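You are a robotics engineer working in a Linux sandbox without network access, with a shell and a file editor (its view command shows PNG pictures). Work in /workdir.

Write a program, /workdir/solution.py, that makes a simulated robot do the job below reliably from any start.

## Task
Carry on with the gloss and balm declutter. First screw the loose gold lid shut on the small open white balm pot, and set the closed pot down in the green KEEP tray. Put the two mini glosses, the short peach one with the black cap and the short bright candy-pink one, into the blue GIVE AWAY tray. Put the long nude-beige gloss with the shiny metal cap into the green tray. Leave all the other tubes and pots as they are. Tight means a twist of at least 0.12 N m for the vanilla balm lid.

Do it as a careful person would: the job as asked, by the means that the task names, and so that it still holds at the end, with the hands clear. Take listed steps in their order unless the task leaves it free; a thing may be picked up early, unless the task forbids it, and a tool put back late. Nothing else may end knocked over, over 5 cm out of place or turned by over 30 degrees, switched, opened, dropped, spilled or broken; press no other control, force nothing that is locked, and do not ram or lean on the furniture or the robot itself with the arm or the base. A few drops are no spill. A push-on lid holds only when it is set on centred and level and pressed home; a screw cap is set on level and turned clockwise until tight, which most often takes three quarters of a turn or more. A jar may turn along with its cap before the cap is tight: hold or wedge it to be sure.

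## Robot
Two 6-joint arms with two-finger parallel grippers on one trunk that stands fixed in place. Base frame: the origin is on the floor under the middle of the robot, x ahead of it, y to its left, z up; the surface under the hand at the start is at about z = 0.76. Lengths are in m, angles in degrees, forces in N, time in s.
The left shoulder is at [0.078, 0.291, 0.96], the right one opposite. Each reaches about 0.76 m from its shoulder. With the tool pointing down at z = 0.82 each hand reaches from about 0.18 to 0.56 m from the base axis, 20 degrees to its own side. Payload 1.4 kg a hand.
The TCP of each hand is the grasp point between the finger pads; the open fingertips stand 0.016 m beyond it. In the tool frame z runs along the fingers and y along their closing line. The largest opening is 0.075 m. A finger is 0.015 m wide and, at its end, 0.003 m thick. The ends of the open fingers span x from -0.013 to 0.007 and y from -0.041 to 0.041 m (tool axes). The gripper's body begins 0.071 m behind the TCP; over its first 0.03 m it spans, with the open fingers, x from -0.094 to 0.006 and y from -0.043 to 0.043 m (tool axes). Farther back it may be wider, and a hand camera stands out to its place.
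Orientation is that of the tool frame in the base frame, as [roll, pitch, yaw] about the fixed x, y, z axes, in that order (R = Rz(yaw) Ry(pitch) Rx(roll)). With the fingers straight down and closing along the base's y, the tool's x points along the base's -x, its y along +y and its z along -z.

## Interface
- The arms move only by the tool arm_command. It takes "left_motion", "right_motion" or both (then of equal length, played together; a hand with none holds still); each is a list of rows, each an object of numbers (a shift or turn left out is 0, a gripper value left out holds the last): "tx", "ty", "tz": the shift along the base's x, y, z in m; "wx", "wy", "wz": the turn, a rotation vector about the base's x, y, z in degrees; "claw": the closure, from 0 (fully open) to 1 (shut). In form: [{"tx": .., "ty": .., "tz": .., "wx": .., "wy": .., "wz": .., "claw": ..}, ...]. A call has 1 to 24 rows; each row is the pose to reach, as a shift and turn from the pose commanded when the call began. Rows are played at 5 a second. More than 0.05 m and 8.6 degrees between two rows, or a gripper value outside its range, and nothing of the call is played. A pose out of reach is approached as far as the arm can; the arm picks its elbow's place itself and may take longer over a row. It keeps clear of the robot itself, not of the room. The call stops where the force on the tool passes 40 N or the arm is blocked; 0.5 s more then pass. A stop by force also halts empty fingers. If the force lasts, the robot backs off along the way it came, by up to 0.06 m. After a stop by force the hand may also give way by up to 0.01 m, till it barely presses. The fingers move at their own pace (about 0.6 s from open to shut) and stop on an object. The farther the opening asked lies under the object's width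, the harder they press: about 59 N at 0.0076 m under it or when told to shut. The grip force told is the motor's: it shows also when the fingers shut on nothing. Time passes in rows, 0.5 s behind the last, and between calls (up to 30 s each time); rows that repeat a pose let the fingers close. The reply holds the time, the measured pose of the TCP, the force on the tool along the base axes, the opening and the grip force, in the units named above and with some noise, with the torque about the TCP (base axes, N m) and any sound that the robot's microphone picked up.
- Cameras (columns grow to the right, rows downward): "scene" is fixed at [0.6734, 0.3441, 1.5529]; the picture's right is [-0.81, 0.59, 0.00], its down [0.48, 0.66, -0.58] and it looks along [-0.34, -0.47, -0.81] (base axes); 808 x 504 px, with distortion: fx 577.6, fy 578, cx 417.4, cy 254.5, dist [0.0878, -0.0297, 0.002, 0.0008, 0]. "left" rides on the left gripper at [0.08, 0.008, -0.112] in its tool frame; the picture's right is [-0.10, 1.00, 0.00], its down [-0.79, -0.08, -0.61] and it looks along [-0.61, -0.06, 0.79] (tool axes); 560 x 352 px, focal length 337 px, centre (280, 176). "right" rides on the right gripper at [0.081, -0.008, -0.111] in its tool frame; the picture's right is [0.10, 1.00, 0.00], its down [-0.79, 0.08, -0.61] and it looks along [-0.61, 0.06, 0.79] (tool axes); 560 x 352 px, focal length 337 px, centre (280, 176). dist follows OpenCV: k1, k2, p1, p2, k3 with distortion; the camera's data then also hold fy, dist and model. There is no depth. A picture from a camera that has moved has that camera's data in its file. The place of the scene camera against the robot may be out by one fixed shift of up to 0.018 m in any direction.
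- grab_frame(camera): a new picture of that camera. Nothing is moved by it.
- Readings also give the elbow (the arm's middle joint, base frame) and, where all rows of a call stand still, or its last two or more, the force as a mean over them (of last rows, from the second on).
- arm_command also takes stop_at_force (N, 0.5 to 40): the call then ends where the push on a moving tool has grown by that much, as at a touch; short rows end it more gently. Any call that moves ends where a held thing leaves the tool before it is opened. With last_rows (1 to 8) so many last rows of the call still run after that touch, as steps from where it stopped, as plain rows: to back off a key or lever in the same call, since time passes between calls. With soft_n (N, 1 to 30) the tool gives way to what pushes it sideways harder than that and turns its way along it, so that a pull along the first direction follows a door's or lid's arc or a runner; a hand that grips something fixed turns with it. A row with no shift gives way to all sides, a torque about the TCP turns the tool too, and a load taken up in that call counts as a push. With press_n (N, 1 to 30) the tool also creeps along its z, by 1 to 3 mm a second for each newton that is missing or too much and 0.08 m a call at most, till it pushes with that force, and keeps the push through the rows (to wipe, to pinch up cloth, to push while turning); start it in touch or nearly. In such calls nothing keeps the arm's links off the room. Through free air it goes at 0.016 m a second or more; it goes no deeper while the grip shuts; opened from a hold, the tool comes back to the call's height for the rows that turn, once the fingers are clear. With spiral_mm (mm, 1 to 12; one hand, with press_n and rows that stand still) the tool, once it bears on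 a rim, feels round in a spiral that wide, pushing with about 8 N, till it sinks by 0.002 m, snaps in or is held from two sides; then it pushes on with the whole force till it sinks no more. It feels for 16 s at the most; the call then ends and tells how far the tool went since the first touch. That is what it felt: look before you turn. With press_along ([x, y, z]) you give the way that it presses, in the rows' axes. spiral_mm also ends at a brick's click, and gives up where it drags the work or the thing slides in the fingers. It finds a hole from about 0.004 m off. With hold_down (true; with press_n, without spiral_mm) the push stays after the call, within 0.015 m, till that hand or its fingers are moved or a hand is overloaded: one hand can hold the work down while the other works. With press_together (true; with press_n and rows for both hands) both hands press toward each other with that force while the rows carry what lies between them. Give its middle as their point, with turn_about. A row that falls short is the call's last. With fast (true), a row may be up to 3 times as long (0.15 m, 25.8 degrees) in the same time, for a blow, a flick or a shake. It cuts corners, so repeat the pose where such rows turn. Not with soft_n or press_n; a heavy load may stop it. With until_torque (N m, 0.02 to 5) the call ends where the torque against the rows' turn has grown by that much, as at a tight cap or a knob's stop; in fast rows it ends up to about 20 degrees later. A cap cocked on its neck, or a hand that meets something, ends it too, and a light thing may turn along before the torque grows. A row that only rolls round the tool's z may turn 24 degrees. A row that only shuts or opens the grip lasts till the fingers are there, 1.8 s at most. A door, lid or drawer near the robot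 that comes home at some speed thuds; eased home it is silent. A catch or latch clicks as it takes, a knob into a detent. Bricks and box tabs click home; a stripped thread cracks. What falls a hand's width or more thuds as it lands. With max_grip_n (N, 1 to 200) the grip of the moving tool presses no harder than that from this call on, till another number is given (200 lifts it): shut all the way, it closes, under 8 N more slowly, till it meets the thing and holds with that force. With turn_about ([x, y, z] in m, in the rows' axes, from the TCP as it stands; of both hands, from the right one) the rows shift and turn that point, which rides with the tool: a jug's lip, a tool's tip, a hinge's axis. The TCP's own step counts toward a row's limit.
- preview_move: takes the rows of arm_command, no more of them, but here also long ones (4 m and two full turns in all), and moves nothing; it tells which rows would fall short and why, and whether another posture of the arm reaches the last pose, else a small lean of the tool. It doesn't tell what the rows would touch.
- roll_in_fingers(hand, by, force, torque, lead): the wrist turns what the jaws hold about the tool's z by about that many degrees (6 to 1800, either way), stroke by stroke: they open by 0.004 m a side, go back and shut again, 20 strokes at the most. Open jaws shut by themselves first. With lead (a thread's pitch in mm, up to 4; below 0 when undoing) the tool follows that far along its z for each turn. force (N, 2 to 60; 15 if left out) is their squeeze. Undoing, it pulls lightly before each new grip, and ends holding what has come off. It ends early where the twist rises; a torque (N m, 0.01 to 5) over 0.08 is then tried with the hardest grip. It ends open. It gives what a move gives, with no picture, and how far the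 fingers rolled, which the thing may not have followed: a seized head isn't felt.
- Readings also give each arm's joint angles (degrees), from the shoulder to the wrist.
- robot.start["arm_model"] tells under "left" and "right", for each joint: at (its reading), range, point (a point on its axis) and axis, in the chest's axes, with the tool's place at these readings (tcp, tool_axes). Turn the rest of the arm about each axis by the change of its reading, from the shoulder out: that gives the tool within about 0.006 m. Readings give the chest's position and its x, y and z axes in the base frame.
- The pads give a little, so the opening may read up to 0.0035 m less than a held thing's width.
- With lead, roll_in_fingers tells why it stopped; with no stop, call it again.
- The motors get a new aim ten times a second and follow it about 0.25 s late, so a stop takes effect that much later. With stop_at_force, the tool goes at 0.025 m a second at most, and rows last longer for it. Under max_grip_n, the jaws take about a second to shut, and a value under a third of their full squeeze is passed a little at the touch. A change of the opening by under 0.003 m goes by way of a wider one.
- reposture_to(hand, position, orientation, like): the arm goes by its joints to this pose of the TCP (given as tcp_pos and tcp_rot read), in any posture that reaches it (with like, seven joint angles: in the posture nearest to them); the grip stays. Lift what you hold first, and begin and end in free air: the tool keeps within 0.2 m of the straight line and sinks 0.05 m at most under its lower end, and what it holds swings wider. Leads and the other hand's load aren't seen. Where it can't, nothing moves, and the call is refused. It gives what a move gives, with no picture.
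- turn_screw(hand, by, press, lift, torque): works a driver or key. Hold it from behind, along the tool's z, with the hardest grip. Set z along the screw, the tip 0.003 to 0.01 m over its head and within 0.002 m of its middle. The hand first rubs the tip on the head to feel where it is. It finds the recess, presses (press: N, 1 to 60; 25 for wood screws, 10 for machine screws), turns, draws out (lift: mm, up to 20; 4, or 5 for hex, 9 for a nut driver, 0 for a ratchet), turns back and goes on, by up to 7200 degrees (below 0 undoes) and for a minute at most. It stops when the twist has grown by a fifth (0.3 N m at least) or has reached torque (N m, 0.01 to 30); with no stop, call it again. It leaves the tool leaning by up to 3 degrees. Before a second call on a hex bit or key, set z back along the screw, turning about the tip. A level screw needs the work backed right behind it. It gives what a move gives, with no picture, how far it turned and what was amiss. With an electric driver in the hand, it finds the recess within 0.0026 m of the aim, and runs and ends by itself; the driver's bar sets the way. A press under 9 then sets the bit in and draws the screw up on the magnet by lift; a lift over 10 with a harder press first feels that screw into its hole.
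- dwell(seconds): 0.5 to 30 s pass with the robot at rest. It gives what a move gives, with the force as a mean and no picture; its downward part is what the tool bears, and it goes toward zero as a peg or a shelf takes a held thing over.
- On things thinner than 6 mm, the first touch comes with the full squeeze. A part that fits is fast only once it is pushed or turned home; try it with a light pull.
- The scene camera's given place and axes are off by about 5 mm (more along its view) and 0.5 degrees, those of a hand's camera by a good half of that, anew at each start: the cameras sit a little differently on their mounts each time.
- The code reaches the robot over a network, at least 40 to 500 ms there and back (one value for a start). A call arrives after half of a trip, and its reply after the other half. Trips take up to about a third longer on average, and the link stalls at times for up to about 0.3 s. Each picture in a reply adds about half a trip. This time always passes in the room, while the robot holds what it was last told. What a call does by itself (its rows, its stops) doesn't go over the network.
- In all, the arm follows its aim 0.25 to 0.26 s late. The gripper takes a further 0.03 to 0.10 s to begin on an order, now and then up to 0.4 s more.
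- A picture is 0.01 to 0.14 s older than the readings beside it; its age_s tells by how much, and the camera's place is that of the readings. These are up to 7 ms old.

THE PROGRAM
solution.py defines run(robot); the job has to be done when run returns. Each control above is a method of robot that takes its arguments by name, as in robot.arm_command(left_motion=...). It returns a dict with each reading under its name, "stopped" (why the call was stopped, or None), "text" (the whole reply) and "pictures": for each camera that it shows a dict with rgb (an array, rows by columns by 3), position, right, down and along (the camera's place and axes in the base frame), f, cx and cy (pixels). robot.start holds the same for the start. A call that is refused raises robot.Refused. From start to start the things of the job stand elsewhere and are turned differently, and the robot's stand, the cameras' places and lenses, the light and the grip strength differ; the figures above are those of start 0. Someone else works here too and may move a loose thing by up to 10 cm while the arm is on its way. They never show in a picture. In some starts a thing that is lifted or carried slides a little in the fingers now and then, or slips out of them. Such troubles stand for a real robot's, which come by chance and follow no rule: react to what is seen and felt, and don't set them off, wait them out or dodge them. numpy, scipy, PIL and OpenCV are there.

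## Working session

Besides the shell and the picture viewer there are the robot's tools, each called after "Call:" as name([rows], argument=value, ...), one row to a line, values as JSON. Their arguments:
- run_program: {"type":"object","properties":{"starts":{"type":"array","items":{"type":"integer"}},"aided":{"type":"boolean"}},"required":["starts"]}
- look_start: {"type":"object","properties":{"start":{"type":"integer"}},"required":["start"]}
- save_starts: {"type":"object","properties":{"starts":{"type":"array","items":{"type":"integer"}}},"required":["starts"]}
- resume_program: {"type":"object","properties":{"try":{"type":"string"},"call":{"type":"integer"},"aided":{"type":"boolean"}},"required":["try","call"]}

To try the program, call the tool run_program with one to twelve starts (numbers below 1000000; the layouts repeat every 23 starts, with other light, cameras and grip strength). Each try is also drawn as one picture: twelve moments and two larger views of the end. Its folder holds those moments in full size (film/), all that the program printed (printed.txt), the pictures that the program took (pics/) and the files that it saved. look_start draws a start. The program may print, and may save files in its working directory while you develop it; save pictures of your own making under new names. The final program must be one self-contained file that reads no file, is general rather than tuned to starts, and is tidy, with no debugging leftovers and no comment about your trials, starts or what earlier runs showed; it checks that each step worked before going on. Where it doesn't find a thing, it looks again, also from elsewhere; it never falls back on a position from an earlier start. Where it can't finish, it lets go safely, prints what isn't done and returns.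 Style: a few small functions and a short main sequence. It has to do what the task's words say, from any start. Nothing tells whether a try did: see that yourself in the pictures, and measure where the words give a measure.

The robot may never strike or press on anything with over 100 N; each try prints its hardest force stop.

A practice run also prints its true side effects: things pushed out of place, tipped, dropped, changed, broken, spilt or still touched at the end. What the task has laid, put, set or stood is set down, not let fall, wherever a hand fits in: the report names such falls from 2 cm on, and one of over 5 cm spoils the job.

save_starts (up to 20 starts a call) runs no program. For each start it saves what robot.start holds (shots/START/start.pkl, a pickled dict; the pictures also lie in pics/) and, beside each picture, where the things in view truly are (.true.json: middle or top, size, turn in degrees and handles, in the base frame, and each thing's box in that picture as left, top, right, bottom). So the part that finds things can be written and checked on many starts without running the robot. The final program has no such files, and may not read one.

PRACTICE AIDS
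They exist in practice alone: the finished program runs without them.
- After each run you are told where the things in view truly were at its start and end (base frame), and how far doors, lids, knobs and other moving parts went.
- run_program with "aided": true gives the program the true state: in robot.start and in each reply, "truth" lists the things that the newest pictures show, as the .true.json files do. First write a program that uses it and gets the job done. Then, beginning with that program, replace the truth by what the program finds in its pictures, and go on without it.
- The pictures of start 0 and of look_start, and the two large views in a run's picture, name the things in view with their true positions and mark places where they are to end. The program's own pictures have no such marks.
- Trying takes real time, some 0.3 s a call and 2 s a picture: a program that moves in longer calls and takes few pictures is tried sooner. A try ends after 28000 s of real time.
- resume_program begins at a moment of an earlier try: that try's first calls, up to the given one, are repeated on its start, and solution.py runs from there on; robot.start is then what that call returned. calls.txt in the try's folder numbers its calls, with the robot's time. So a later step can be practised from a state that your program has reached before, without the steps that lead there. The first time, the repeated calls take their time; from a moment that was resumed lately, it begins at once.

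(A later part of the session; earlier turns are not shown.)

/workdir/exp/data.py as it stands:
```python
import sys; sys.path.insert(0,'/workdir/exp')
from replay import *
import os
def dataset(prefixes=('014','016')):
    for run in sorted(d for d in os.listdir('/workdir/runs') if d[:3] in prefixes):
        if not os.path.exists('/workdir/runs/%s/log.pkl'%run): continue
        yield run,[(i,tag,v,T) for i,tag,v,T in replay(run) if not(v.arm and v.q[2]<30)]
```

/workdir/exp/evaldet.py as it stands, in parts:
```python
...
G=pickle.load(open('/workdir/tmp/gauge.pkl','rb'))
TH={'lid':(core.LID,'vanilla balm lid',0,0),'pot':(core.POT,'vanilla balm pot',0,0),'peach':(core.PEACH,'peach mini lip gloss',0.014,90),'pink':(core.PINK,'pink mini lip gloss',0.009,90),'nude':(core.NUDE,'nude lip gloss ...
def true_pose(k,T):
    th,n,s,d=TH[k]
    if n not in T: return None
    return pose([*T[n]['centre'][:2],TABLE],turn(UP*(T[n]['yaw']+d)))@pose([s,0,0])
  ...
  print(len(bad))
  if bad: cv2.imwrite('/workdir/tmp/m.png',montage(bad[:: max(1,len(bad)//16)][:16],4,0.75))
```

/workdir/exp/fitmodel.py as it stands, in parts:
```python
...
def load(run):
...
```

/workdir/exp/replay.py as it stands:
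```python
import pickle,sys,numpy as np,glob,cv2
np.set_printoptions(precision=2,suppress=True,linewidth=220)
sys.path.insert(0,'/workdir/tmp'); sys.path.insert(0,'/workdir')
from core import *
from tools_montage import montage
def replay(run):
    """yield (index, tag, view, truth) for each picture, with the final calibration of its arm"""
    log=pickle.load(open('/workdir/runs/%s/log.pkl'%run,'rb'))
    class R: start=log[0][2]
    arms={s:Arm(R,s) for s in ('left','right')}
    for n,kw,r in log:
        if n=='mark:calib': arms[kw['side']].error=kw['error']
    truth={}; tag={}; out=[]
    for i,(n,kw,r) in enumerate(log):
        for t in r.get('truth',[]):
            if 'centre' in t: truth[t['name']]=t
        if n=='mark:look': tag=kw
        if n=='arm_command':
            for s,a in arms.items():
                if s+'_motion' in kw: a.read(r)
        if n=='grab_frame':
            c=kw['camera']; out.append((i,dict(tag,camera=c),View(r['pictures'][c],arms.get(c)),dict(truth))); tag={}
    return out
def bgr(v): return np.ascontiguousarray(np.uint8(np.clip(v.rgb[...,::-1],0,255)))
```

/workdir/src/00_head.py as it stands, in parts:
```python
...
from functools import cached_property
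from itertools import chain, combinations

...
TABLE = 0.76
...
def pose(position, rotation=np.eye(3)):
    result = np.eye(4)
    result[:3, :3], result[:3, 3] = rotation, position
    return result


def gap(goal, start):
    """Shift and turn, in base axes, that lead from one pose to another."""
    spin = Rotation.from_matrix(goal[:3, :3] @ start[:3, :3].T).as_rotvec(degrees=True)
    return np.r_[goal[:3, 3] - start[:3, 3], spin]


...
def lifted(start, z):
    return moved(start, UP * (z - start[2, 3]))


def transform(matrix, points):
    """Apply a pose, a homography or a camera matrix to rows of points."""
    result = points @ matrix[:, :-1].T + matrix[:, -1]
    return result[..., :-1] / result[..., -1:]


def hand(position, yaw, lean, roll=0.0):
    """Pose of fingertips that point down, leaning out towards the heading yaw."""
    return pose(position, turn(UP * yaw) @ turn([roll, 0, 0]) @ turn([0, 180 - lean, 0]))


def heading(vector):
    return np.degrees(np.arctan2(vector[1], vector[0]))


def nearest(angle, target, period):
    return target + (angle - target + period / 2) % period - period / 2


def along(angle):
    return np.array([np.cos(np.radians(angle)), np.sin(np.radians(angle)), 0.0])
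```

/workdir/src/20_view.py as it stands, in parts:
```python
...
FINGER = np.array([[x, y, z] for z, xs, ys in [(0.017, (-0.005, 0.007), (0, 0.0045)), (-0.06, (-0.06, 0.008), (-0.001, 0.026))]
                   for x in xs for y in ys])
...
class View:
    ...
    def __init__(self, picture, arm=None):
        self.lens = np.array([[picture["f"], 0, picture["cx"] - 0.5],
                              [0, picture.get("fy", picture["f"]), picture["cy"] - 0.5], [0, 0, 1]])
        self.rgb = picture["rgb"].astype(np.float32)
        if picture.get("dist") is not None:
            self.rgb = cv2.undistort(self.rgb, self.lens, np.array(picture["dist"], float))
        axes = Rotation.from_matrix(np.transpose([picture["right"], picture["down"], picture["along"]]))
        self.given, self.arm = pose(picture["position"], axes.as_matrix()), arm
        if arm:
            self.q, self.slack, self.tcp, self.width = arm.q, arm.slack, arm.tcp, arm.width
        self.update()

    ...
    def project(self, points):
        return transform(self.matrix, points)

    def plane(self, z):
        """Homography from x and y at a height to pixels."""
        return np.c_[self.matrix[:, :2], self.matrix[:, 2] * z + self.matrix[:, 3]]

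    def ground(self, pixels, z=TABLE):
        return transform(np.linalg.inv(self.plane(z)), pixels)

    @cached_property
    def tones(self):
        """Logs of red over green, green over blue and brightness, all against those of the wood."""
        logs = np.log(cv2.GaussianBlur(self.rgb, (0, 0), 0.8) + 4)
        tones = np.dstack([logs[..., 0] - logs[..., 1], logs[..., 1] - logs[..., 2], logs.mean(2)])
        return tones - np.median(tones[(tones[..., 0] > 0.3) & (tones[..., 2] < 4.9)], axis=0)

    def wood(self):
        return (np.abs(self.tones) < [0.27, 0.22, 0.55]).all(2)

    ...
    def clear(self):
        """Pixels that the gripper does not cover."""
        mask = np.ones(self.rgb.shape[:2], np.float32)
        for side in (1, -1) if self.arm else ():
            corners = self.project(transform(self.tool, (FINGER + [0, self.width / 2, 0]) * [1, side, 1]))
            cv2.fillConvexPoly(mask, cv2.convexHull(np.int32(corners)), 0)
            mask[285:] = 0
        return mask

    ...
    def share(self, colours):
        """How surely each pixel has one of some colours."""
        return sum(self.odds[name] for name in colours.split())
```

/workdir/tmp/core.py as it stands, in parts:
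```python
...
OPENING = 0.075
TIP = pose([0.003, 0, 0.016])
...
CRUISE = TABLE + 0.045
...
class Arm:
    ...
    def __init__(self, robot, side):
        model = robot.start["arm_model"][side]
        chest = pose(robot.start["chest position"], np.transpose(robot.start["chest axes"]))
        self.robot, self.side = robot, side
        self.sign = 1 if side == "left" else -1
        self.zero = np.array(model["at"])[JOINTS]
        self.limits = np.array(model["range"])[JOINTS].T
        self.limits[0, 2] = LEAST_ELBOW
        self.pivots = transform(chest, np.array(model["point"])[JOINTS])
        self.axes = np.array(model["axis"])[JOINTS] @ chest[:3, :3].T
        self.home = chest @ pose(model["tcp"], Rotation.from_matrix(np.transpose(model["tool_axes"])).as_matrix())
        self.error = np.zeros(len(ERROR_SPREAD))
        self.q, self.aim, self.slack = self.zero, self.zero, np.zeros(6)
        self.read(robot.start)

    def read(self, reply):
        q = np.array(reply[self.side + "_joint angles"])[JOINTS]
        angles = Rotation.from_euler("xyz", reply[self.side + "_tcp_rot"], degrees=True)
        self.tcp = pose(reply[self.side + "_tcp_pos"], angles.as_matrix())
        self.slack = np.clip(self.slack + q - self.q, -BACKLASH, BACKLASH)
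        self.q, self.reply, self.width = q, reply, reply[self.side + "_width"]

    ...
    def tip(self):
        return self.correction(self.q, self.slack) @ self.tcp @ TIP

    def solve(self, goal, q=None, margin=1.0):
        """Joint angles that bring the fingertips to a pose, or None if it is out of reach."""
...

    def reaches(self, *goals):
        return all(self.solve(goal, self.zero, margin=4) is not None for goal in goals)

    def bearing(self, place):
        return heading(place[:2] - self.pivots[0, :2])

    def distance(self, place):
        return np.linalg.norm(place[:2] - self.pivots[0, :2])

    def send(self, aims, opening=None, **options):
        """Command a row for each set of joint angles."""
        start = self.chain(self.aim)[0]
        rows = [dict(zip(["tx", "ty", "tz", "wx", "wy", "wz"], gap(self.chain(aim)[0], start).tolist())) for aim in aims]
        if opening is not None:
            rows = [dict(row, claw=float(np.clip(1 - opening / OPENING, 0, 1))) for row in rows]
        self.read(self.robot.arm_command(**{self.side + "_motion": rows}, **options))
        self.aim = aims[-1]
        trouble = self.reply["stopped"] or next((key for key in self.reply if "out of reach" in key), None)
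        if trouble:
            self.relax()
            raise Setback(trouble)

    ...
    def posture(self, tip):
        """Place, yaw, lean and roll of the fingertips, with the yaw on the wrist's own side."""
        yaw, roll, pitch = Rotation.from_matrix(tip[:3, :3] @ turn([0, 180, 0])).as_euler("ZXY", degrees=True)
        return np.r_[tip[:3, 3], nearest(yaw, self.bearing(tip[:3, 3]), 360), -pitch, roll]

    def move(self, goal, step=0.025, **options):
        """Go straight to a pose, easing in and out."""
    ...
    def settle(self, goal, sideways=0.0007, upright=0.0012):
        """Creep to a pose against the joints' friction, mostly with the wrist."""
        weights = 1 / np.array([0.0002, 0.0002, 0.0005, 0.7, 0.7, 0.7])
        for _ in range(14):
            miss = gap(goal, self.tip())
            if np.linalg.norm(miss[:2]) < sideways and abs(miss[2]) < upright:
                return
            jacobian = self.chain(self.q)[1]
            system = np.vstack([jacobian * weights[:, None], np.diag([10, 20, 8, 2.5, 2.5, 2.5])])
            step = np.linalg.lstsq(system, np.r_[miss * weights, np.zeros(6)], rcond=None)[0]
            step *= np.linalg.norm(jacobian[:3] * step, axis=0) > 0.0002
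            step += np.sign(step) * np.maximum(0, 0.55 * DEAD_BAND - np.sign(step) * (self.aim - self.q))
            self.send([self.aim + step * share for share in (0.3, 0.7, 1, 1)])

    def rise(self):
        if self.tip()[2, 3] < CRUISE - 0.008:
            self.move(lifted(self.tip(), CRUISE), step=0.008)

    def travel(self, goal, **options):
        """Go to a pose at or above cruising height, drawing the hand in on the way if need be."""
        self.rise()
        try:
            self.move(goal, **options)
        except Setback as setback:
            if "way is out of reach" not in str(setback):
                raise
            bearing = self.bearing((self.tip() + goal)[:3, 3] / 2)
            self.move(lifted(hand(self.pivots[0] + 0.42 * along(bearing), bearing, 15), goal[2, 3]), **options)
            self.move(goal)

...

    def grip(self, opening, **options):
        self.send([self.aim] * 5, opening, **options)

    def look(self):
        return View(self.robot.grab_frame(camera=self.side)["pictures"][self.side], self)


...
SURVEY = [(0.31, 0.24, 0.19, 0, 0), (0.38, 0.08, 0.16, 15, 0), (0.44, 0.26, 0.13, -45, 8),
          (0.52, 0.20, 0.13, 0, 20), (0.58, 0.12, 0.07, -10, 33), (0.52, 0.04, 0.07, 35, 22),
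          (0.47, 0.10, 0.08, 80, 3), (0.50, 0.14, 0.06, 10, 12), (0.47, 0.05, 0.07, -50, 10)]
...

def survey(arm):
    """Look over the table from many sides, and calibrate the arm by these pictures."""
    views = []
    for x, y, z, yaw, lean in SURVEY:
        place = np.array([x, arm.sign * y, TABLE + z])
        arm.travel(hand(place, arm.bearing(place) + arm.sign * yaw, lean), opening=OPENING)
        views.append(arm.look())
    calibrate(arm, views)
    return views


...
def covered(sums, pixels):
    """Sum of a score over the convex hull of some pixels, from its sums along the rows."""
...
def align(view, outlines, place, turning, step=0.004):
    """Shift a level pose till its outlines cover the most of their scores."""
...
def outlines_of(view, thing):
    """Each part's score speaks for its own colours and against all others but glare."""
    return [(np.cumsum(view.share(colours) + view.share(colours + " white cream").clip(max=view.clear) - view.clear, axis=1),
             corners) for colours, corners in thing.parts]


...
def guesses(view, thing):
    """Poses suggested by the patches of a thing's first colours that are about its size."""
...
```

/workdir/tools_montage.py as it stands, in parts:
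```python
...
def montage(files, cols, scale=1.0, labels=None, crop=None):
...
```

View /workdir/start0/pics/000_scene.png

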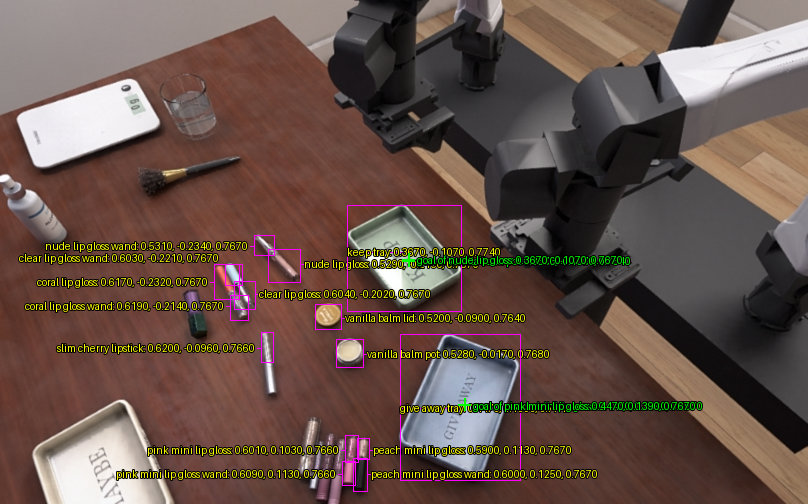

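```bash
cd /workdir; cat exp/e1.py; echo ------; cat exp/e2.py; echo -----; python -c "
import json
for t in json.load(open('shots/0/pics/000_scene.true.json')) if isinstance(json.load(open('shots/0/pics/000_scene.true.json')),list) else json.load(open('shots/0/pics/000_scene.true.json')).values(): print(t)
" | cut -c1-330; cat tools_montage.py
```

```text
@logged
def run(robot):
    arms={s:Arm(robot,s) for s in ['left','right']}
    T=robot.truth
    lid=np.array(T['vanilla balm lid']['centre'])
    for a in arms.values(): a.park()
    for s,a in arms.items():
        survey(a); robot.mark('calib',side=s,error=a.error)
        out=[]
        for off,yaw,lean in ([([0.04,-0.03,0],0,25),([0.0,-0.055,0],60,12),([0.03,-0.21,0],0,18)] if s=='right' else [([0.055,0.125,0],-10,33),([0.05,0.30,0],0,22),([0.0,0.31,0],-60,10)]):
            p=lid+off; p[2]=TABLE; y=a.bearing(p)+yaw
            if a.solve(hand(p+UP*0.05,y,lean)) is None: out.append('x'); continue
            a.move(hand(p+UP*0.05,y,lean),opening=0.01)
            E=[]
            for k in range(4):
                g=hand(p+UP*0.02,y,lean); a.move(g); E.append(gap(a.tip(),g)[:3]*1000)
            a.move(hand(p-UP*0.003,y,lean),step=0.006); E.append(gap(a.tip(),hand(p,y,lean))[:3]*1000)
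            a.move(hand(a.tip()[:3,3]-UP*0.003,y,lean),step=0.006)
            low=min(transform(a.tip(),np.array([[0.003,-0.005,0],[0.003,0.005,0]]))[:,2])
            print(s,'touch %.1f'%((low-TABLE)*1000),'Fz',a.reply[s+'_force'][2],*np.round(E,1))
            a.move(hand(p+UP*0.06,y,lean))
        a.park()
------
def fix(a,g,m):
    J=a.chain(a.q)[1]; e=gap(g,a.tip())
    W=1/np.array([0.0002,0.0002,0.0005,0.7,0.7,0.7])
    sq=[np.array([.3]*6),np.array([.1,.05,.12,.4,.4,.4]),np.array([.1,.05,.12,.4,.4,.4])][m]
    dq=np.linalg.lstsq(np.vstack([J*W[:,None],np.diag(1/sq)]),np.r_[e*W,np.zeros(6)],rcond=None)[0]
    lead=a.aim-a.q; sg=np.sign(dq)
    want=np.where(sg*lead<[0.55,0.55,0.2][m]*DEAD_BAND,sg*[0.55,0.55,0.2][m]*DEAD_BAND,lead)
    big=np.linalg.norm(J[:3]*dq,axis=0)>0.0002
    d=(dq+(want-lead))*big
    a0=a.aim; a.send([a0+d*s for s in (0.3,0.7,1,1)])
@logged
def run(robot):
    arms={s:Arm(robot,s) for s in ['left','right']}
    rng=np.random.default_rng(0)
    for a in arms.values(): a.park()
    res={0:[],1:[],2:[]}
    for s,a in arms.items():
        for k in range(18):
            p=np.array([rng.uniform(0.48,0.55),a.sign*rng.uniform(0.0,0.15),0.83]); y=a.bearing(p)+rng.uniform(-30,30); lean=rng.uniform(27,34)
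            a.move(hand(p+UP*0.03,y,lean)); g=hand(p,y,lean); E=[]
            a.move(g,step=0.005); E.append(gap(a.tip(),g))
            for i in range(8):
                fix(a,g,k%3)
                E.append(gap(a.tip(),g))
            res[k%3].append(E)
        a.park()
    for m in res:
        E=np.array(res[m])*MM
        ok=(np.linalg.norm(E[...,:2],axis=2)<0.7)&(np.abs(E[...,2])<1.2)
        print(m,'xy',np.sqrt((E[...,:2]**2).sum(2).mean(0)),'z',np.sqrt((E[...,2]**2).mean(0)),'rot',np.sqrt((E[...,3:]**2).sum(2).mean(0))[-1],'first',np.where(ok.any(1),ok.argmax(1),9))
-----
0.0
[{'name': 'vanilla balm pot', 'centre': [0.528, -0.017, 0.768], 'size': [0.038, 0.038, 0.017], 'yaw': -124.0, 'tilt': 0, 'foot_top_z': [0.76, 0.777], 'box': [336, 339, 363, 367]}, {'name': 'keep tray', 'top': [0.367, -0.107, 0.764], 'size': [0.156, 0.1], 'yaw': -92.0}, {'name': 'peach mini lip gloss', 'centre': [0.59, 0.113, 0.7
import sys, cv2, numpy as np
def montage(files, cols, scale=1.0, labels=None, crop=None):
    ims=[]
    for i,f in enumerate(files):
        im=cv2.imread(f) if isinstance(f,str) else f
        if crop: im=im[crop[1]:crop[3],crop[0]:crop[2]]
        im=cv2.resize(im,None,fx=scale,fy=scale,interpolation=cv2.INTER_CUBIC if scale>1 else cv2.INTER_AREA)
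        if labels: cv2.putText(im,str(labels[i]),(5,18),0,0.6,(0,255,255),2)
        ims.append(im)
    h=max(i.shape[0] for i in ims); w=max(i.shape[1] for i in ims)
    rows=(len(ims)+cols-1)//cols
    out=np.zeros((rows*h,cols*w,3),np.uint8)
    for i,im in enumerate(ims):
        r,c=divmod(i,cols); out[r*h:r*h+im.shape[0],c*w:c*w+im.shape[1]]=im
    return out
```

```bash
cd /workdir/exp; python - <<'E'
from data import *
ims=[]
for run,D in dataset(('016',)):
    if run not in ('016_start1','016_start8'): continue
    for i,tag,v,T in D:
        if tag.get('what'):
            im=bgr(v); cv2.putText(im,'%s %d %s'%(run[4:],i,tag.get('what')),(5,20),0,0.6,(0,255,255),2); ims.append(cv2.resize(im,(560,352)))
print(len(ims))
cv2.imwrite('/workdir/tmp/m.png',montage(ims[:16],4,0.8))
E
```

```text
22
```

View /workdir/tmp/m.png

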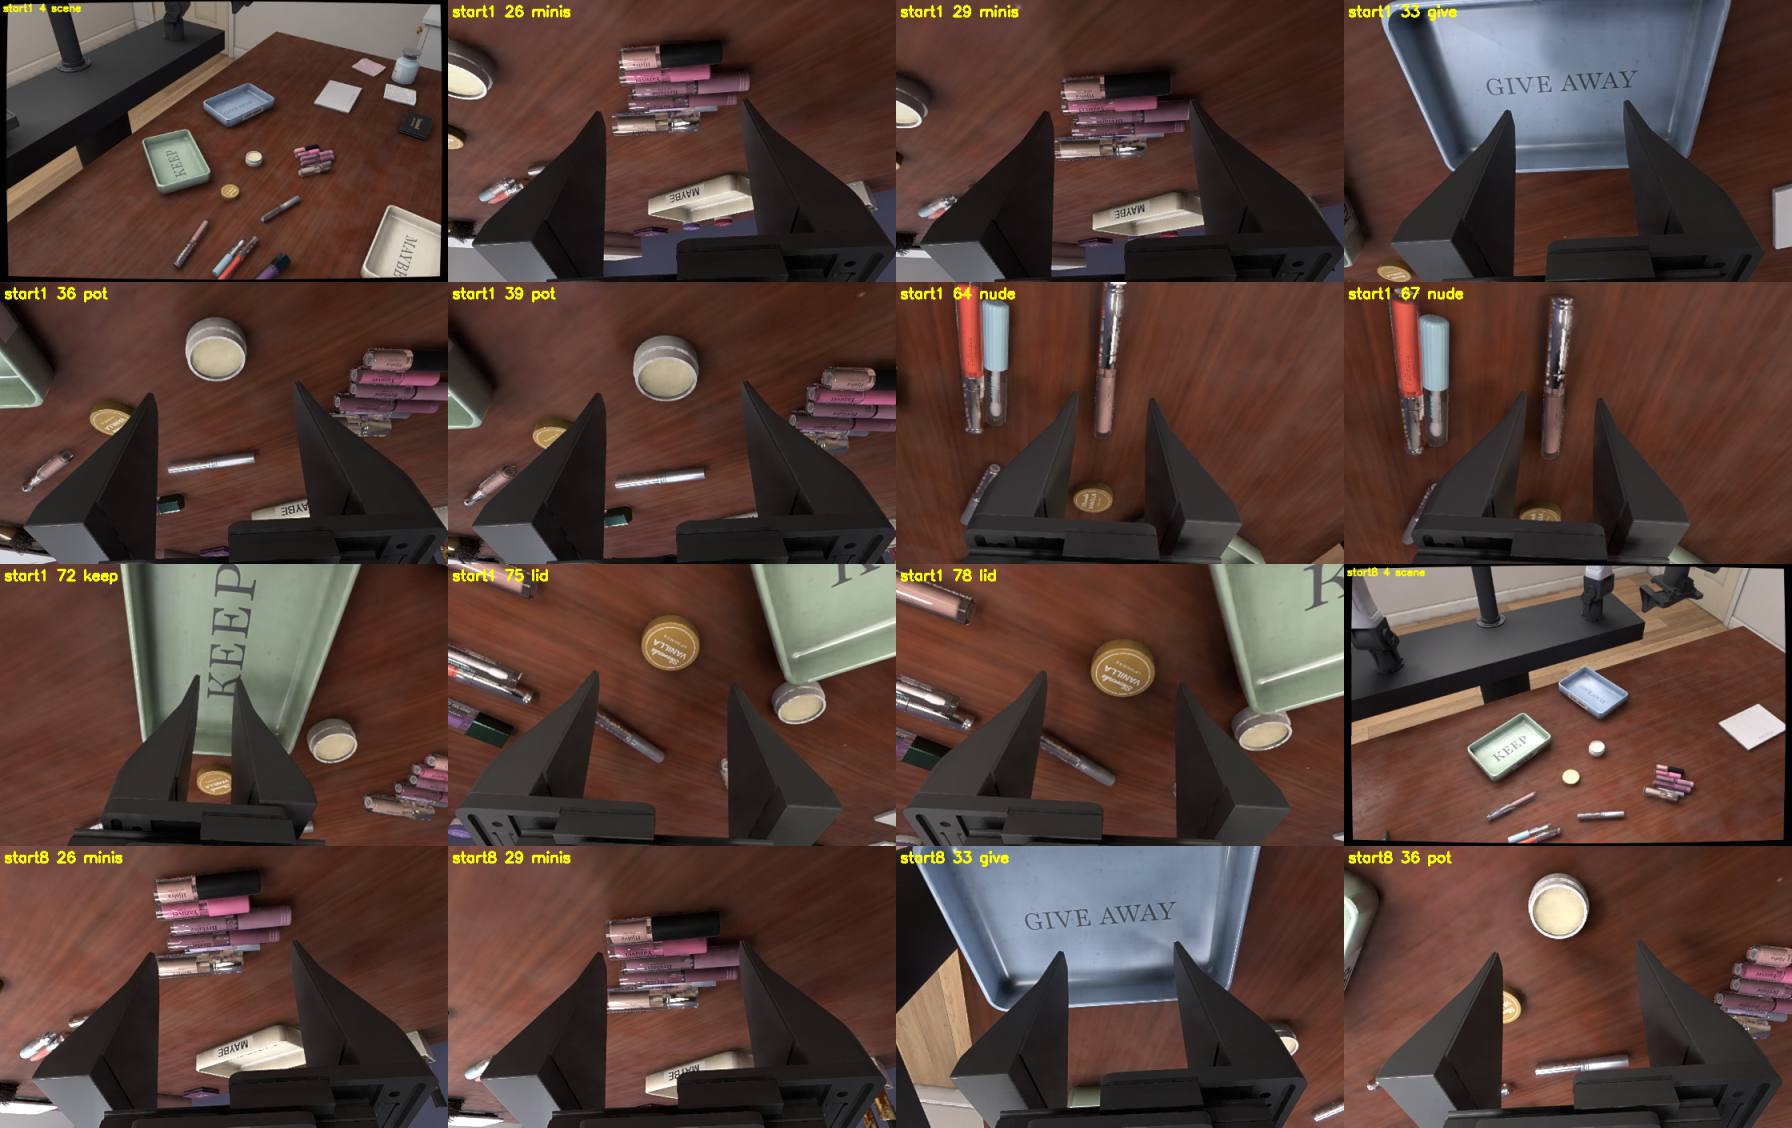

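```bash
cd /workdir; python - <<'E'
import json
d=json.load(open('shots/0/pics/000_scene.true.json'))
for k,v in d.items():
    if isinstance(v,list):
        for t in v: print(t)
    else: print(k,v)
E
ls runs/013_start3; ls runs/016_start1; cat runs/013_start3/solution.py 2>/dev/null | tail -70
```

```text
time_s 0.0
{'name': 'vanilla balm pot', 'centre': [0.528, -0.017, 0.768], 'size': [0.038, 0.038, 0.017], 'yaw': -124.0, 'tilt': 0, 'foot_top_z': [0.76, 0.777], 'box': [336, 339, 363, 367]}
{'name': 'keep tray', 'top': [0.367, -0.107, 0.764], 'size': [0.156, 0.1], 'yaw': -92.0}
{'name': 'peach mini lip gloss', 'centre': [0.59, 0.113, 0.767], 'size': [0.014, 0.014, 0.034], 'yaw': -39.0, 'tilt': 90, 'foot_top_z': [0.76, 0.774], 'box': [357, 438, 369, 459]}
{'name': 'give away tray', 'centre': [0.447, 0.139, 0.774], 'size': [0.17, 0.115, 0.028], 'yaw': -150.0, 'tilt': 0, 'foot_top_z': [0.76, 0.788], 'box': [400, 334, 520, 480]}
{'name': 'pink mini lip gloss', 'centre': [0.601, 0.103, 0.766], 'size': [0.013, 0.013, 0.041], 'yaw': -39.0, 'tilt': 90, 'foot_top_z': [0.76, 0.773], 'box': [345, 435, 358, 462]}
{'name': 'nude lip gloss', 'centre': [0.529, -0.215, 0.767], 'size': [0.014, 0.014, 0.078], 'yaw': -174.0, 'tilt': 90, 'foot_top_z': [0.76, 0.774], 'box': [268, 249, 300, 282]}
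{'name': 'keep tray', 'centre': [0.367, -0.107, 0.774], 'size': [0.17, 0.115, 0.028], 'yaw': -92.0, 'tilt': 0, 'foot_top_z': [0.76, 0.788], 'box': [347, 205, 461, 311]}
{'name': 'vanilla balm lid', 'centre': [0.52, -0.09, 0.764], 'size': [0.039, 0.039, 0.009], 'yaw': -90.0, 'tilt': 0, 'foot_top_z': [0.76, 0.769], 'box': [315, 304, 341, 329]}
{'name': 'nude lip gloss wand', 'centre': [0.531, -0.234, 0.767], 'size': [0.013, 0.013, 0.103], 'yaw': -174.0, 'tilt': 90, 'foot_top_z': [0.76, 0.773], 'box': [254, 235, 274, 255]}
{'name': 'clear lip gloss', 'centre': [0.604, -0.202, 0.767], 'size': [0.014, 0.014, 0.056], 'yaw': 176.0, 'tilt': 90, 'foot_top_z': [0.76, 0.774], 'box': [234, 281, 255, 309]}
{'name': 'clear lip gloss wand', 'centre': [0.603, -0.221, 0.767], 'size': [0.014, 0.014, 0.081], 'yaw': 176.0, 'tilt': 90, 'foot_top_z': [0.76, 0.774], 'box': [225, 264, 242, 285]}
{'name': 'peach mini lip gloss wand', 'centre': [0.6, 0.125, 0.767], 'size': [0.014, 0.014, 0.057], 'yaw': -39.0, 'tilt': 90, 'foot_top_z': [0.76, 0.774], 'box': [353, 458, 367, 491]}
{'name': 'coral lip gloss wand', 'centre': [0.619, -0.214, 0.767], 'size': [0.013, 0.013, 0.103], 'yaw': -4.0, 'tilt': 90, 'foot_top_z': [0.76, 0.773], 'box': [230, 295, 248, 320]}
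{'name': 'slim cherry lipstick', 'centre': [0.62, -0.096, 0.766], 'size': [0.012, 0.012, 0.047], 'yaw': -22.0, 'tilt': 90, 'foot_top_z': [0.76, 0.773], 'box': [261, 332, 273, 362]}
{'name': 'pink mini lip gloss wand', 'centre': [0.609, 0.113, 0.766], 'size': [0.013, 0.013, 0.053], 'yaw': -39.0, 'tilt': 90, 'foot_top_z': [0.76, 0.773], 'box': [342, 461, 355, 485]}
{'name': 'coral lip gloss', 'centre': [0.617, -0.232, 0.767], 'size': [0.014, 0.014, 0.079], 'yaw': -4.0, 'tilt': 90, 'foot_top_z': [0.76, 0.774], 'box': [214, 264, 239, 299]}
calls.txt
film
film.png
log.pkl
pics
printed.txt
solution.py
state.pkl
calls.txt
film
film.png
log.pkl
pics
printed.txt
solution.py
        for x in rep.get('truth',[]):
            if 'centre' in x: s.truth[x['name']]=x
    def __getattr__(s,name):
        def f(**kw):
            rep=getattr(s.r,name)(**kw); s.log.append((name,kw,rep)); s.keep(rep); return rep
        return f
    def mark(s,tag,**kw): s.log.append(('mark:'+tag,kw,{}))
    def save(s): pickle.dump(s.log,open('log.pkl','wb'))
def logged(main):
    def run(robot):
        r=Logged(robot)
        try: main(r)
        finally: r.save()
    return run
MM=np.array([1000,1000,1000,1,1,1])
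def notwood(v):
    w=np.median(v.rgb[v.wood()],axis=0); n=v.rgb/w
    s=np.clip((n[...,1]-0.55*n[...,0]-0.85)/0.35,-1,1)
    return s
def fit_round(v,shape,guess,z=TABLE):
    sums=np.cumsum(notwood(v),axis=1)
    f=lambda x:-covered(sums,v.project(shape+np.r_[x/1000,z]))
    g=np.array(guess[:2])*1000
    x=min((g+[i,j] for i in range(-20,21,5) for j in range(-20,21,5)),key=f)
    r=minimize(f,x,method='Nelder-Mead',options=dict(initial_simplex=x+[[0,0],[3,0],[0,3]],xatol=0.03,fatol=0.05))
    return np.r_[r.x/1000,z]
LID=disc(0.0195,0,0.009); POT=np.vstack([disc(0.019,0,0.009),disc(0.0175,0.017)])
def lean_for(a,places,spin=0):
    for lean in range(10,41,2):
        if all(a.solve(hand(p+UP*h,a.bearing(p)+y,lean),margin=6) is not None for p in places for h in (0,0.04) for y in (-spin,0,spin)): return lean
def look_round(a,shape,p,yaw,lean):
    for back,h in [(0.0,0.04),(0.0,0.035)]:
        a.move(hand(p+UP*h+along(yaw)*back,yaw,lean)); v=a.look(); p=fit_round(v,shape,p); print('fit',p*1000)
    return p
def brief(a):
    r=a.reply; s=a.side
    return 'F %s T %s w %.4f %s'%(r[s+'_force'],r[s+'_torque'],a.width,r['stopped'] or '')
def extra(a):
    return [l for l in a.reply['text'].split('\n') if not any(l.startswith(k) for k in ('left_','right_','chest','time'))]
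def show(robot,a,tag,held,pot):
    a.look(); T=robot.truth; l=T['vanilla balm lid']; p=T['vanilla balm pot']
    print(tag,'read',((a.tip()@held)[:3,3]-pot)*1000,'| lid',l['centre'],l['yaw'],l['tilt'],l['foot_top_z'],'pot',p['centre'],p['yaw'],p['tilt'],brief(a))
def load(a,q,force):
    return a.chain(q)[1][:3].T@np.array(force)/np.radians(1)/STIFFNESS
@logged
def run(robot):
    error,aim,held,pot,spin=pickle.load(open('/workdir/runs/011_start3/state.pkl','rb'))
    a=Arm(robot,'right'); a.error=error; a.aim=aim
    print([x for x in robot.start['truth'] if 'balm' in x['name']])
    F=25
    def press(F0,F1):
        base=a.aim-load(a,a.q,[0,0,-F0]); d=load(a,a.q,[0,0,-1])
        a.send([base+d*f for f in np.r_[np.linspace(F0,F1,6)[1:],F1]])
    def stroke(start,angle,F):
        path=[a.q]; c=(start@held)[:3,3]
        for s in np.linspace(0,angle,int(abs(angle)/4)+2)[1:]: path.append(a.solve(pose(c,turn(UP*s))@pose(-c)@start,path[-1]))
        aims=[q+np.clip((q-p)/0.1,-1,1)*DEAD_BAND+load(a,q,[0,0,-F]) for p,q in zip(path,path[1:])]
        a.send(aims)
        print('   lag',a.aim-a.q-load(a,a.q,[0,0,-F]))
    start=a.tip()
    for k in range(5):
        start=a.tip(); press(0,F); show(robot,a,'pressed',held,pot)
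        for j in range(2):
            stroke(a.tip(),-50,F); show(robot,a,k,held,pot)
        press(F,0); 
        a.grip(0.055); here=a.tip(); c=(here@held)[:3,3]; c[2]=TABLE+0.0115
        back=pose(c,turn(UP*100)@(here@held)[:3,:3])@np.linalg.inv(held)
        a.move(back); a.settle(back); a.grip(0); show(robot,a,'regrip',held,pot)
    print([x for x in a.reply.get('truth',[]) if 'balm' in x['name']])
    pickle.dump((a.error,a.aim,held,pot,spin),open('state.pkl','wb'))
```

```bash
cd /workdir; python - <<'E'
import json,glob,numpy as np
R=np.array([0.078,-0.291]);L=np.array([0.078,0.291])
for s in range(23):
    T={}
    for f in glob.glob(f'shots/{s}/pics/*.true.json')+glob.glob(f'shots/{s+23}/pics/*.true.json'):
        for k,v in json.load(open(f)).items():
            if isinstance(v,list):
                for t in v:
                    if 'centre' in t: T.setdefault(t['name'],t)
    def g(n):
        if n not in T: return '%-34s'%'-'
        c=np.array(T[n]['centre'][:2]); return '(%.2f %5.2f y%4d R%.2f L%.2f)'%(*c,T[n]['yaw'],np.linalg.norm(c-R),np.linalg.norm(c-L))
    def h(n):
        if n not in T: return '-'
        c=np.array(T[n]['centre'][:2]); return '(%.2f %5.2f R%.2f L%.2f)'%(*c,np.linalg.norm(c-R),np.linalg.norm(c-L))
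    print('%2d'%s,'lid',h('vanilla balm lid'),'pot',h('vanilla balm pot'),'K',g('keep tray'),'G',g('give away tray'),'pk',h('pink mini lip gloss'))
E
```

```text
 0 lid (0.52 -0.09 R0.49 L0.58) pot (0.53 -0.02 R0.53 L0.55) K (0.37 -0.11 y -92 R0.34 L0.49) G (0.45  0.14 y-150 R0.57 L0.40) pk (0.60  0.10 R0.65 L0.56)
 1 lid (0.52 -0.09 R0.49 L0.58) pot (0.51  0.02 R0.54 L0.51) K (0.37 -0.08 y 145 R0.36 L0.47) G (0.37  0.19 y  72 R0.56 L0.31) pk (0.60  0.10 R0.65 L0.56)
 2 lid (0.57 -0.09 R0.53 L0.62) pot (0.52 -0.01 R0.53 L0.53) K (0.42 -0.15 y 133 R0.37 L0.56) G (0.36  0.21 y 159 R0.57 L0.30) pk (0.65  0.10 R0.70 L0.60)
 3 lid (0.52 -0.09 R0.49 L0.58) pot (0.46 -0.03 R0.46 L0.50) K (0.28 -0.16 y -73 R0.24 L0.49) G (0.34  0.13 y -39 R0.50 L0.31) pk (0.60  0.10 R0.65 L0.56)
 4 lid (0.52  0.01 R0.53 L0.52) pot (0.46  0.10 R0.54 L0.43) K (0.29 -0.13 y-153 R0.27 L0.48) G (0.33  0.17 y  -4 R0.53 L0.28) pk (0.60  0.20 R0.72 L0.53)
 5 lid (0.52 -0.09 R0.49 L0.58) pot (0.49  0.01 R0.51 L0.50) K (0.38 -0.32 y -72 R0.31 L0.68) G (0.48  0.15 y-109 R0.60 L0.42) pk (0.60  0.10 R0.65 L0.56)
 6 lid (0.52  0.01 R0.53 L0.52) pot (0.52  0.19 R0.65 L0.46) K (0.39 -0.10 y -35 R0.36 L0.50) G (0.38  0.35 y   1 R0.71 L0.31) pk (0.60  0.20 R0.72 L0.53)
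 7 lid (0.52 -0.04 R0.51 L0.55) pot (0.50  0.14 R0.61 L0.45) K (0.41 -0.21 y 166 R0.34 L0.60) G (0.36  0.28 y-100 R0.64 L0.29) pk (0.60  0.15 R0.69 L0.54)
 8 lid (0.52  0.01 R0.53 L0.52) pot (0.47  0.10 R0.56 L0.44) K (0.38 -0.09 y 108 R0.37 L0.48) G (0.30  0.18 y  19 R0.52 L0.25) pk (0.60  0.20 R0.72 L0.53)
 9 lid (0.52 -0.14 R0.47 L0.62) pot (0.46 -0.09 R0.43 L0.54) K (0.29 -0.12 y  89 R0.27 L0.46) G (0.32  0.10 y -89 R0.46 L0.31) pk (0.60  0.05 R0.63 L0.57)
10 lid (0.47 -0.04 R0.47 L0.51) pot (0.43  0.04 R0.48 L0.43) K (0.34 -0.25 y 117 R0.26 L0.60) G (0.42  0.23 y  79 R0.63 L0.35) pk (0.55  0.15 R0.65 L0.49)
11 lid (0.52 -0.04 R0.51 L0.55) pot (0.51  0.09 R0.58 L0.48) K (0.33 -0.22 y 171 R0.26 L0.57) G (0.33  0.09 y 158 R0.45 L0.32) pk (0.60  0.15 R0.69 L0.54)
12 lid (0.52  0.01 R0.53 L0.52) pot (0.49  0.07 R0.55 L0.47) K (0.34 -0.19 y -89 R0.28 L0.55) G (0.42  0.23 y-121 R0.62 L0.35) pk (0.60  0.20 R0.72 L0.53)
13 lid (0.52 -0.04 R0.51 L0.55) pot (0.48  0.04 R0.52 L0.47) K (0.33 -0.09 y 104 R0.32 L0.46) G (0.35  0.27 y -90 R0.62 L0.27) pk (0.60  0.15 R0.69 L0.54)
14 lid (0.52 -0.04 R0.51 L0.55) pot (0.49  0.12 R0.58 L0.45) K (0.36 -0.24 y  67 R0.29 L0.60) G (0.41  0.27 y 119 R0.65 L0.34) pk (0.60  0.15 R0.69 L0.54)
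15 lid (0.52 -0.09 R0.49 L0.58) pot (0.46 -0.01 R0.48 L0.48) K (0.36 -0.16 y-139 R0.31 L0.53) G (0.46  0.14 y -89 R0.57 L0.41) pk (0.60  0.10 R0.65 L0.56)
16 lid (0.52  0.01 R0.53 L0.52) pot (0.57  0.13 R0.65 L0.51) K (0.32 -0.06 y 119 R0.34 L0.42) G (0.39  0.33 y  48 R0.69 L0.31) pk (0.60  0.20 R0.72 L0.53)
17 lid (0.47 -0.04 R0.47 L0.51) pot (0.39  0.07 R0.48 L0.39) K (0.28 -0.14 y 166 R0.25 L0.48) G (0.41  0.22 y  21 R0.60 L0.34) pk (0.55  0.15 R0.65 L0.49)
18 lid (0.52 -0.04 R0.51 L0.55) pot (0.53  0.17 R0.64 L0.46) K (0.32 -0.02 y-171 R0.36 L0.39) G (0.40  0.21 y 110 R0.60 L0.33) pk (0.60  0.15 R0.69 L0.54)
19 lid (0.52 -0.04 R0.51 L0.55) pot (0.46  0.04 R0.51 L0.46) K (0.36 -0.17 y -44 R0.30 L0.54) G (0.43  0.25 y  91 R0.65 L0.36) pk (0.60  0.15 R0.69 L0.54)
20 lid (0.52 -0.04 R0.51 L0.55) pot (0.49  0.05 R0.53 L0.48) K (0.37 -0.16 y -81 R0.32 L0.53) G (0.31  0.12 y -59 R0.47 L0.29) pk (0.60  0.15 R0.69 L0.54)
21 lid (0.52 -0.04 R0.51 L0.55) pot (0.55  0.03 R0.57 L0.54) K (0.38 -0.10 y  64 R0.36 L0.50) G (0.39  0.16 y-144 R0.55 L0.33) pk (0.60  0.15 R0.69 L0.54)
22 lid (0.47 -0.09 R0.44 L0.55) pot (0.40 -0.01 R0.42 L0.44) K (0.34 -0.19 y  28 R0.28 L0.55) G (0.38  0.21 y -78 R0.58 L0.31) pk (0.55  0.10 R0.62 L0.51)
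```

```bash
cd /workdir; cp -r src tmp/src_ctx3; python - <<'E'
import re
p='src/00_head.py'; s=open(p).read()
s=s.replace("from itertools import chain, combinations","from itertools import chain, combinations, product")
s=s.replace('''def along(angle):''','''def apart(first, second):
    return np.linalg.norm(first[:2, 3] - second[:2, 3])


def along(angle):''')
open(p,'w').write(s)

p='src/10_arm.py'; s=open(p).read()
s=s.replace('''        self.q, self.aim, self.slack = self.zero, self.zero, np.zeros(6)
''','''        self.q, self.aim, self.slack = self.zero, self.zero, np.zeros(6)
        self.load, self.parked = None, False
''')
s=s.replace('''    def reaches(self, *goals):
        return all(self.solve(goal, self.zero, margin=4) is not None for goal in goals)

    def bearing(self, place):
        return heading(place[:2] - self.pivots[0, :2])

    def distance(self, place):
        return np.linalg.norm(place[:2] - self.pivots[0, :2])
''','''    def effort(self, goal):
        """How awkward a pose is, by the hand's tilt and twist and the elbow's straightness."""
        q, tilt = self.solve(goal, self.zero, margin=3), np.degrees(np.arccos(-goal[2, 2].clip(-1, 1)))
        if q is None:
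            return np.inf
        return tilt + 2 * max(0, tilt - 32) + 0.6 * max(0, 54 - q[2]) + 0.05 * abs(q[5])

    def bearing(self, place):
        return heading(place[:2, 3] - self.pivots[0, :2])

    def distance(self, place):
        return apart(place, pose(self.pivots[0]))
''')
s=s.replace('''        self.aim = aims[-1]
''','''        self.aim, self.parked = aims[-1], False
''')
s=s.replace("self.bearing(tip[:3, 3])","self.bearing(tip)")
s=s.replace('''        """Creep to a pose against the joints' friction, mostly with the wrist."""''','''        """Creep to a pose against the joints' friction, mostly with the wrist; tell if it got there."""''')
s=s.replace('''abs(miss[2]) < upright:
                return
''','''abs(miss[2]) < upright:
                return True
''')
s=s.replace('''for share in (0.3, 0.7, 1, 1)])
''','''for share in (0.3, 0.7, 1, 1)])
        return np.linalg.norm(gap(goal, self.tip())[:3]) < 0.003
''')
a=s.index('    def travel('); b=s.index('    def grip(')
s=s[:a]+'''    def cruise(self, goal, **options):
        """Go to a pose well above the table, drawing the hand in on the way if need be."""
        self.rise()
        try:
            self.move(goal, **options)
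        except Setback as setback:
            if "way is out of reach" not in str(setback):
                raise
            bearing = self.bearing((self.tip() + goal) / 2)
            self.move(lifted(hand(self.pivots[0] + 0.42 * along(bearing), bearing, 15), goal[2, 3]), **options)
            self.move(goal)

    def travel(self, goal, **options):
        """Go to any pose, by way of the cruising height unless it is close by."""
        far = apart(goal, self.tip()) > 0.012 or np.linalg.norm(gap(goal, self.tip())[3:]) > 15
        if far:
            self.cruise(lifted(goal, max(goal[2, 3], CRUISE)), **options)
        if not far or goal[2, 3] < CRUISE - 0.002:
            self.move(goal, step=0.008, **options)

    def park(self):
        if not self.parked:
            self.cruise(hand([0.24, self.sign * 0.40, TABLE + 0.19], 0, 0))
        self.parked = True

'''+s[b:]
open(p,'w').write(s)

p='src/20_view.py'; s=open(p).read()
s=s.replace('''            self.q, self.slack, self.tcp, self.width = arm.q, arm.slack, arm.tcp, arm.width
''','''            self.q, self.slack, self.tcp, self.width, self.load = arm.q, arm.slack, arm.tcp, arm.width, arm.load
''')
a=s.index('        """Pixels that the gripper does not cover."""'); b=s.index('    @cached_property\n    def odds')
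s=s[:a]+'''        """Pixels that the gripper and its load do not cover."""
        mask = np.ones(self.rgb.shape[:2], np.float32)
        if self.arm:
            bodies = [(FINGER + [0, self.width / 2, 0]) * [1, side, 1] for side in (1, -1)]
            for corners in bodies + ([] if self.load is None else [transform(TIP, self.load)]):
                cv2.fillConvexPoly(mask, cv2.convexHull(np.int32(self.project(transform(self.tool, corners)))), 0)
            mask[285:] = 0
        return mask

'''+s[b:]
open(p,'w').write(s)

p='src/30_calib.py'; s=open(p).read()
a=s.index('def survey(')
s=s[:a]+'''def sweep(arm):
    """Pictures of the table from many sides."""
    views = []
    for x, y, z, yaw, lean in SURVEY:
        place = pose([x, arm.sign * y, TABLE + z])
        arm.cruise(hand(place[:3, 3], arm.bearing(place) + arm.sign * yaw, lean), opening=OPENING)
        views.append(arm.look())
    return views


'''
open(p,'w').write(s)
E
./build.sh; cat > exp/fills.py <<'E'
from data import *
from gauge import visible
from evaldet import TH,true_pose,G
import core
def marks(view,thing,place):
    def sums(image, corners): return covered(np.cumsum(image, axis=1), view.project(transform(place, corners)))
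    out=[]
    for colours, corners in thing.parts:
        area = cv2.contourArea(cv2.convexHull(np.float32(view.project(transform(place, corners)))))+1e-6
        seen = sums(view.clear, corners) + 1e-6
        out += [sums(view.share(colours), corners) / seen, seen / area]
    colours, corners = thing.parts[0]
    spilt, around = (sums(image, thing.halo) - sums(image, corners) for image in (view.share(colours), view.clear))
    return out+[spilt/(around+1e-6)]
R={k:{'ok':[],'bad':[]} for k in TH}
for run,D in dataset(('014','016')):
    for i,tag,v,T in D:
        if (run,tag['camera']) in (('014_start9','left'),('016_start4','left')) or (run,tag['camera']) not in G: continue
        for k in TH:
            th=TH[k][0]; tp=true_pose(k,T); tp=true_pose(k,D[-1][3]) if tp is None else tp
            if tp is None: continue
            tp=G[run,tag['camera']]@tp; o=outlines_of(v,th)
            for g in guesses(v,th):
                p=align(v,o,g,th.turns,step=np.ptp(th.halo[:,1])/12+0.002)
                e=gap(np.linalg.inv(tp)@p,np.eye(4))[[0,1,5]]*[1000,1000,1]; e[2]=nearest(e[2],0,180) if th.turns else 0
                R[k]['ok' if np.hypot(*e[:2])<12 and abs(e[2])<12 else 'bad'].append([*marks(v,th,p),np.linalg.norm(p[:3,3]-v.camera[:3,3]),*e,int(run[:3]),int(run[9:]),i])
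        for c in('odds','tones'): v.__dict__.pop(c,None)
pickle.dump(R,open('/workdir/tmp/fills.pkl','wb'))
E
cd exp; time python fills.py
```

```text
real	2m27.585s
user	2m14.112s
sys	0m2.116s
```

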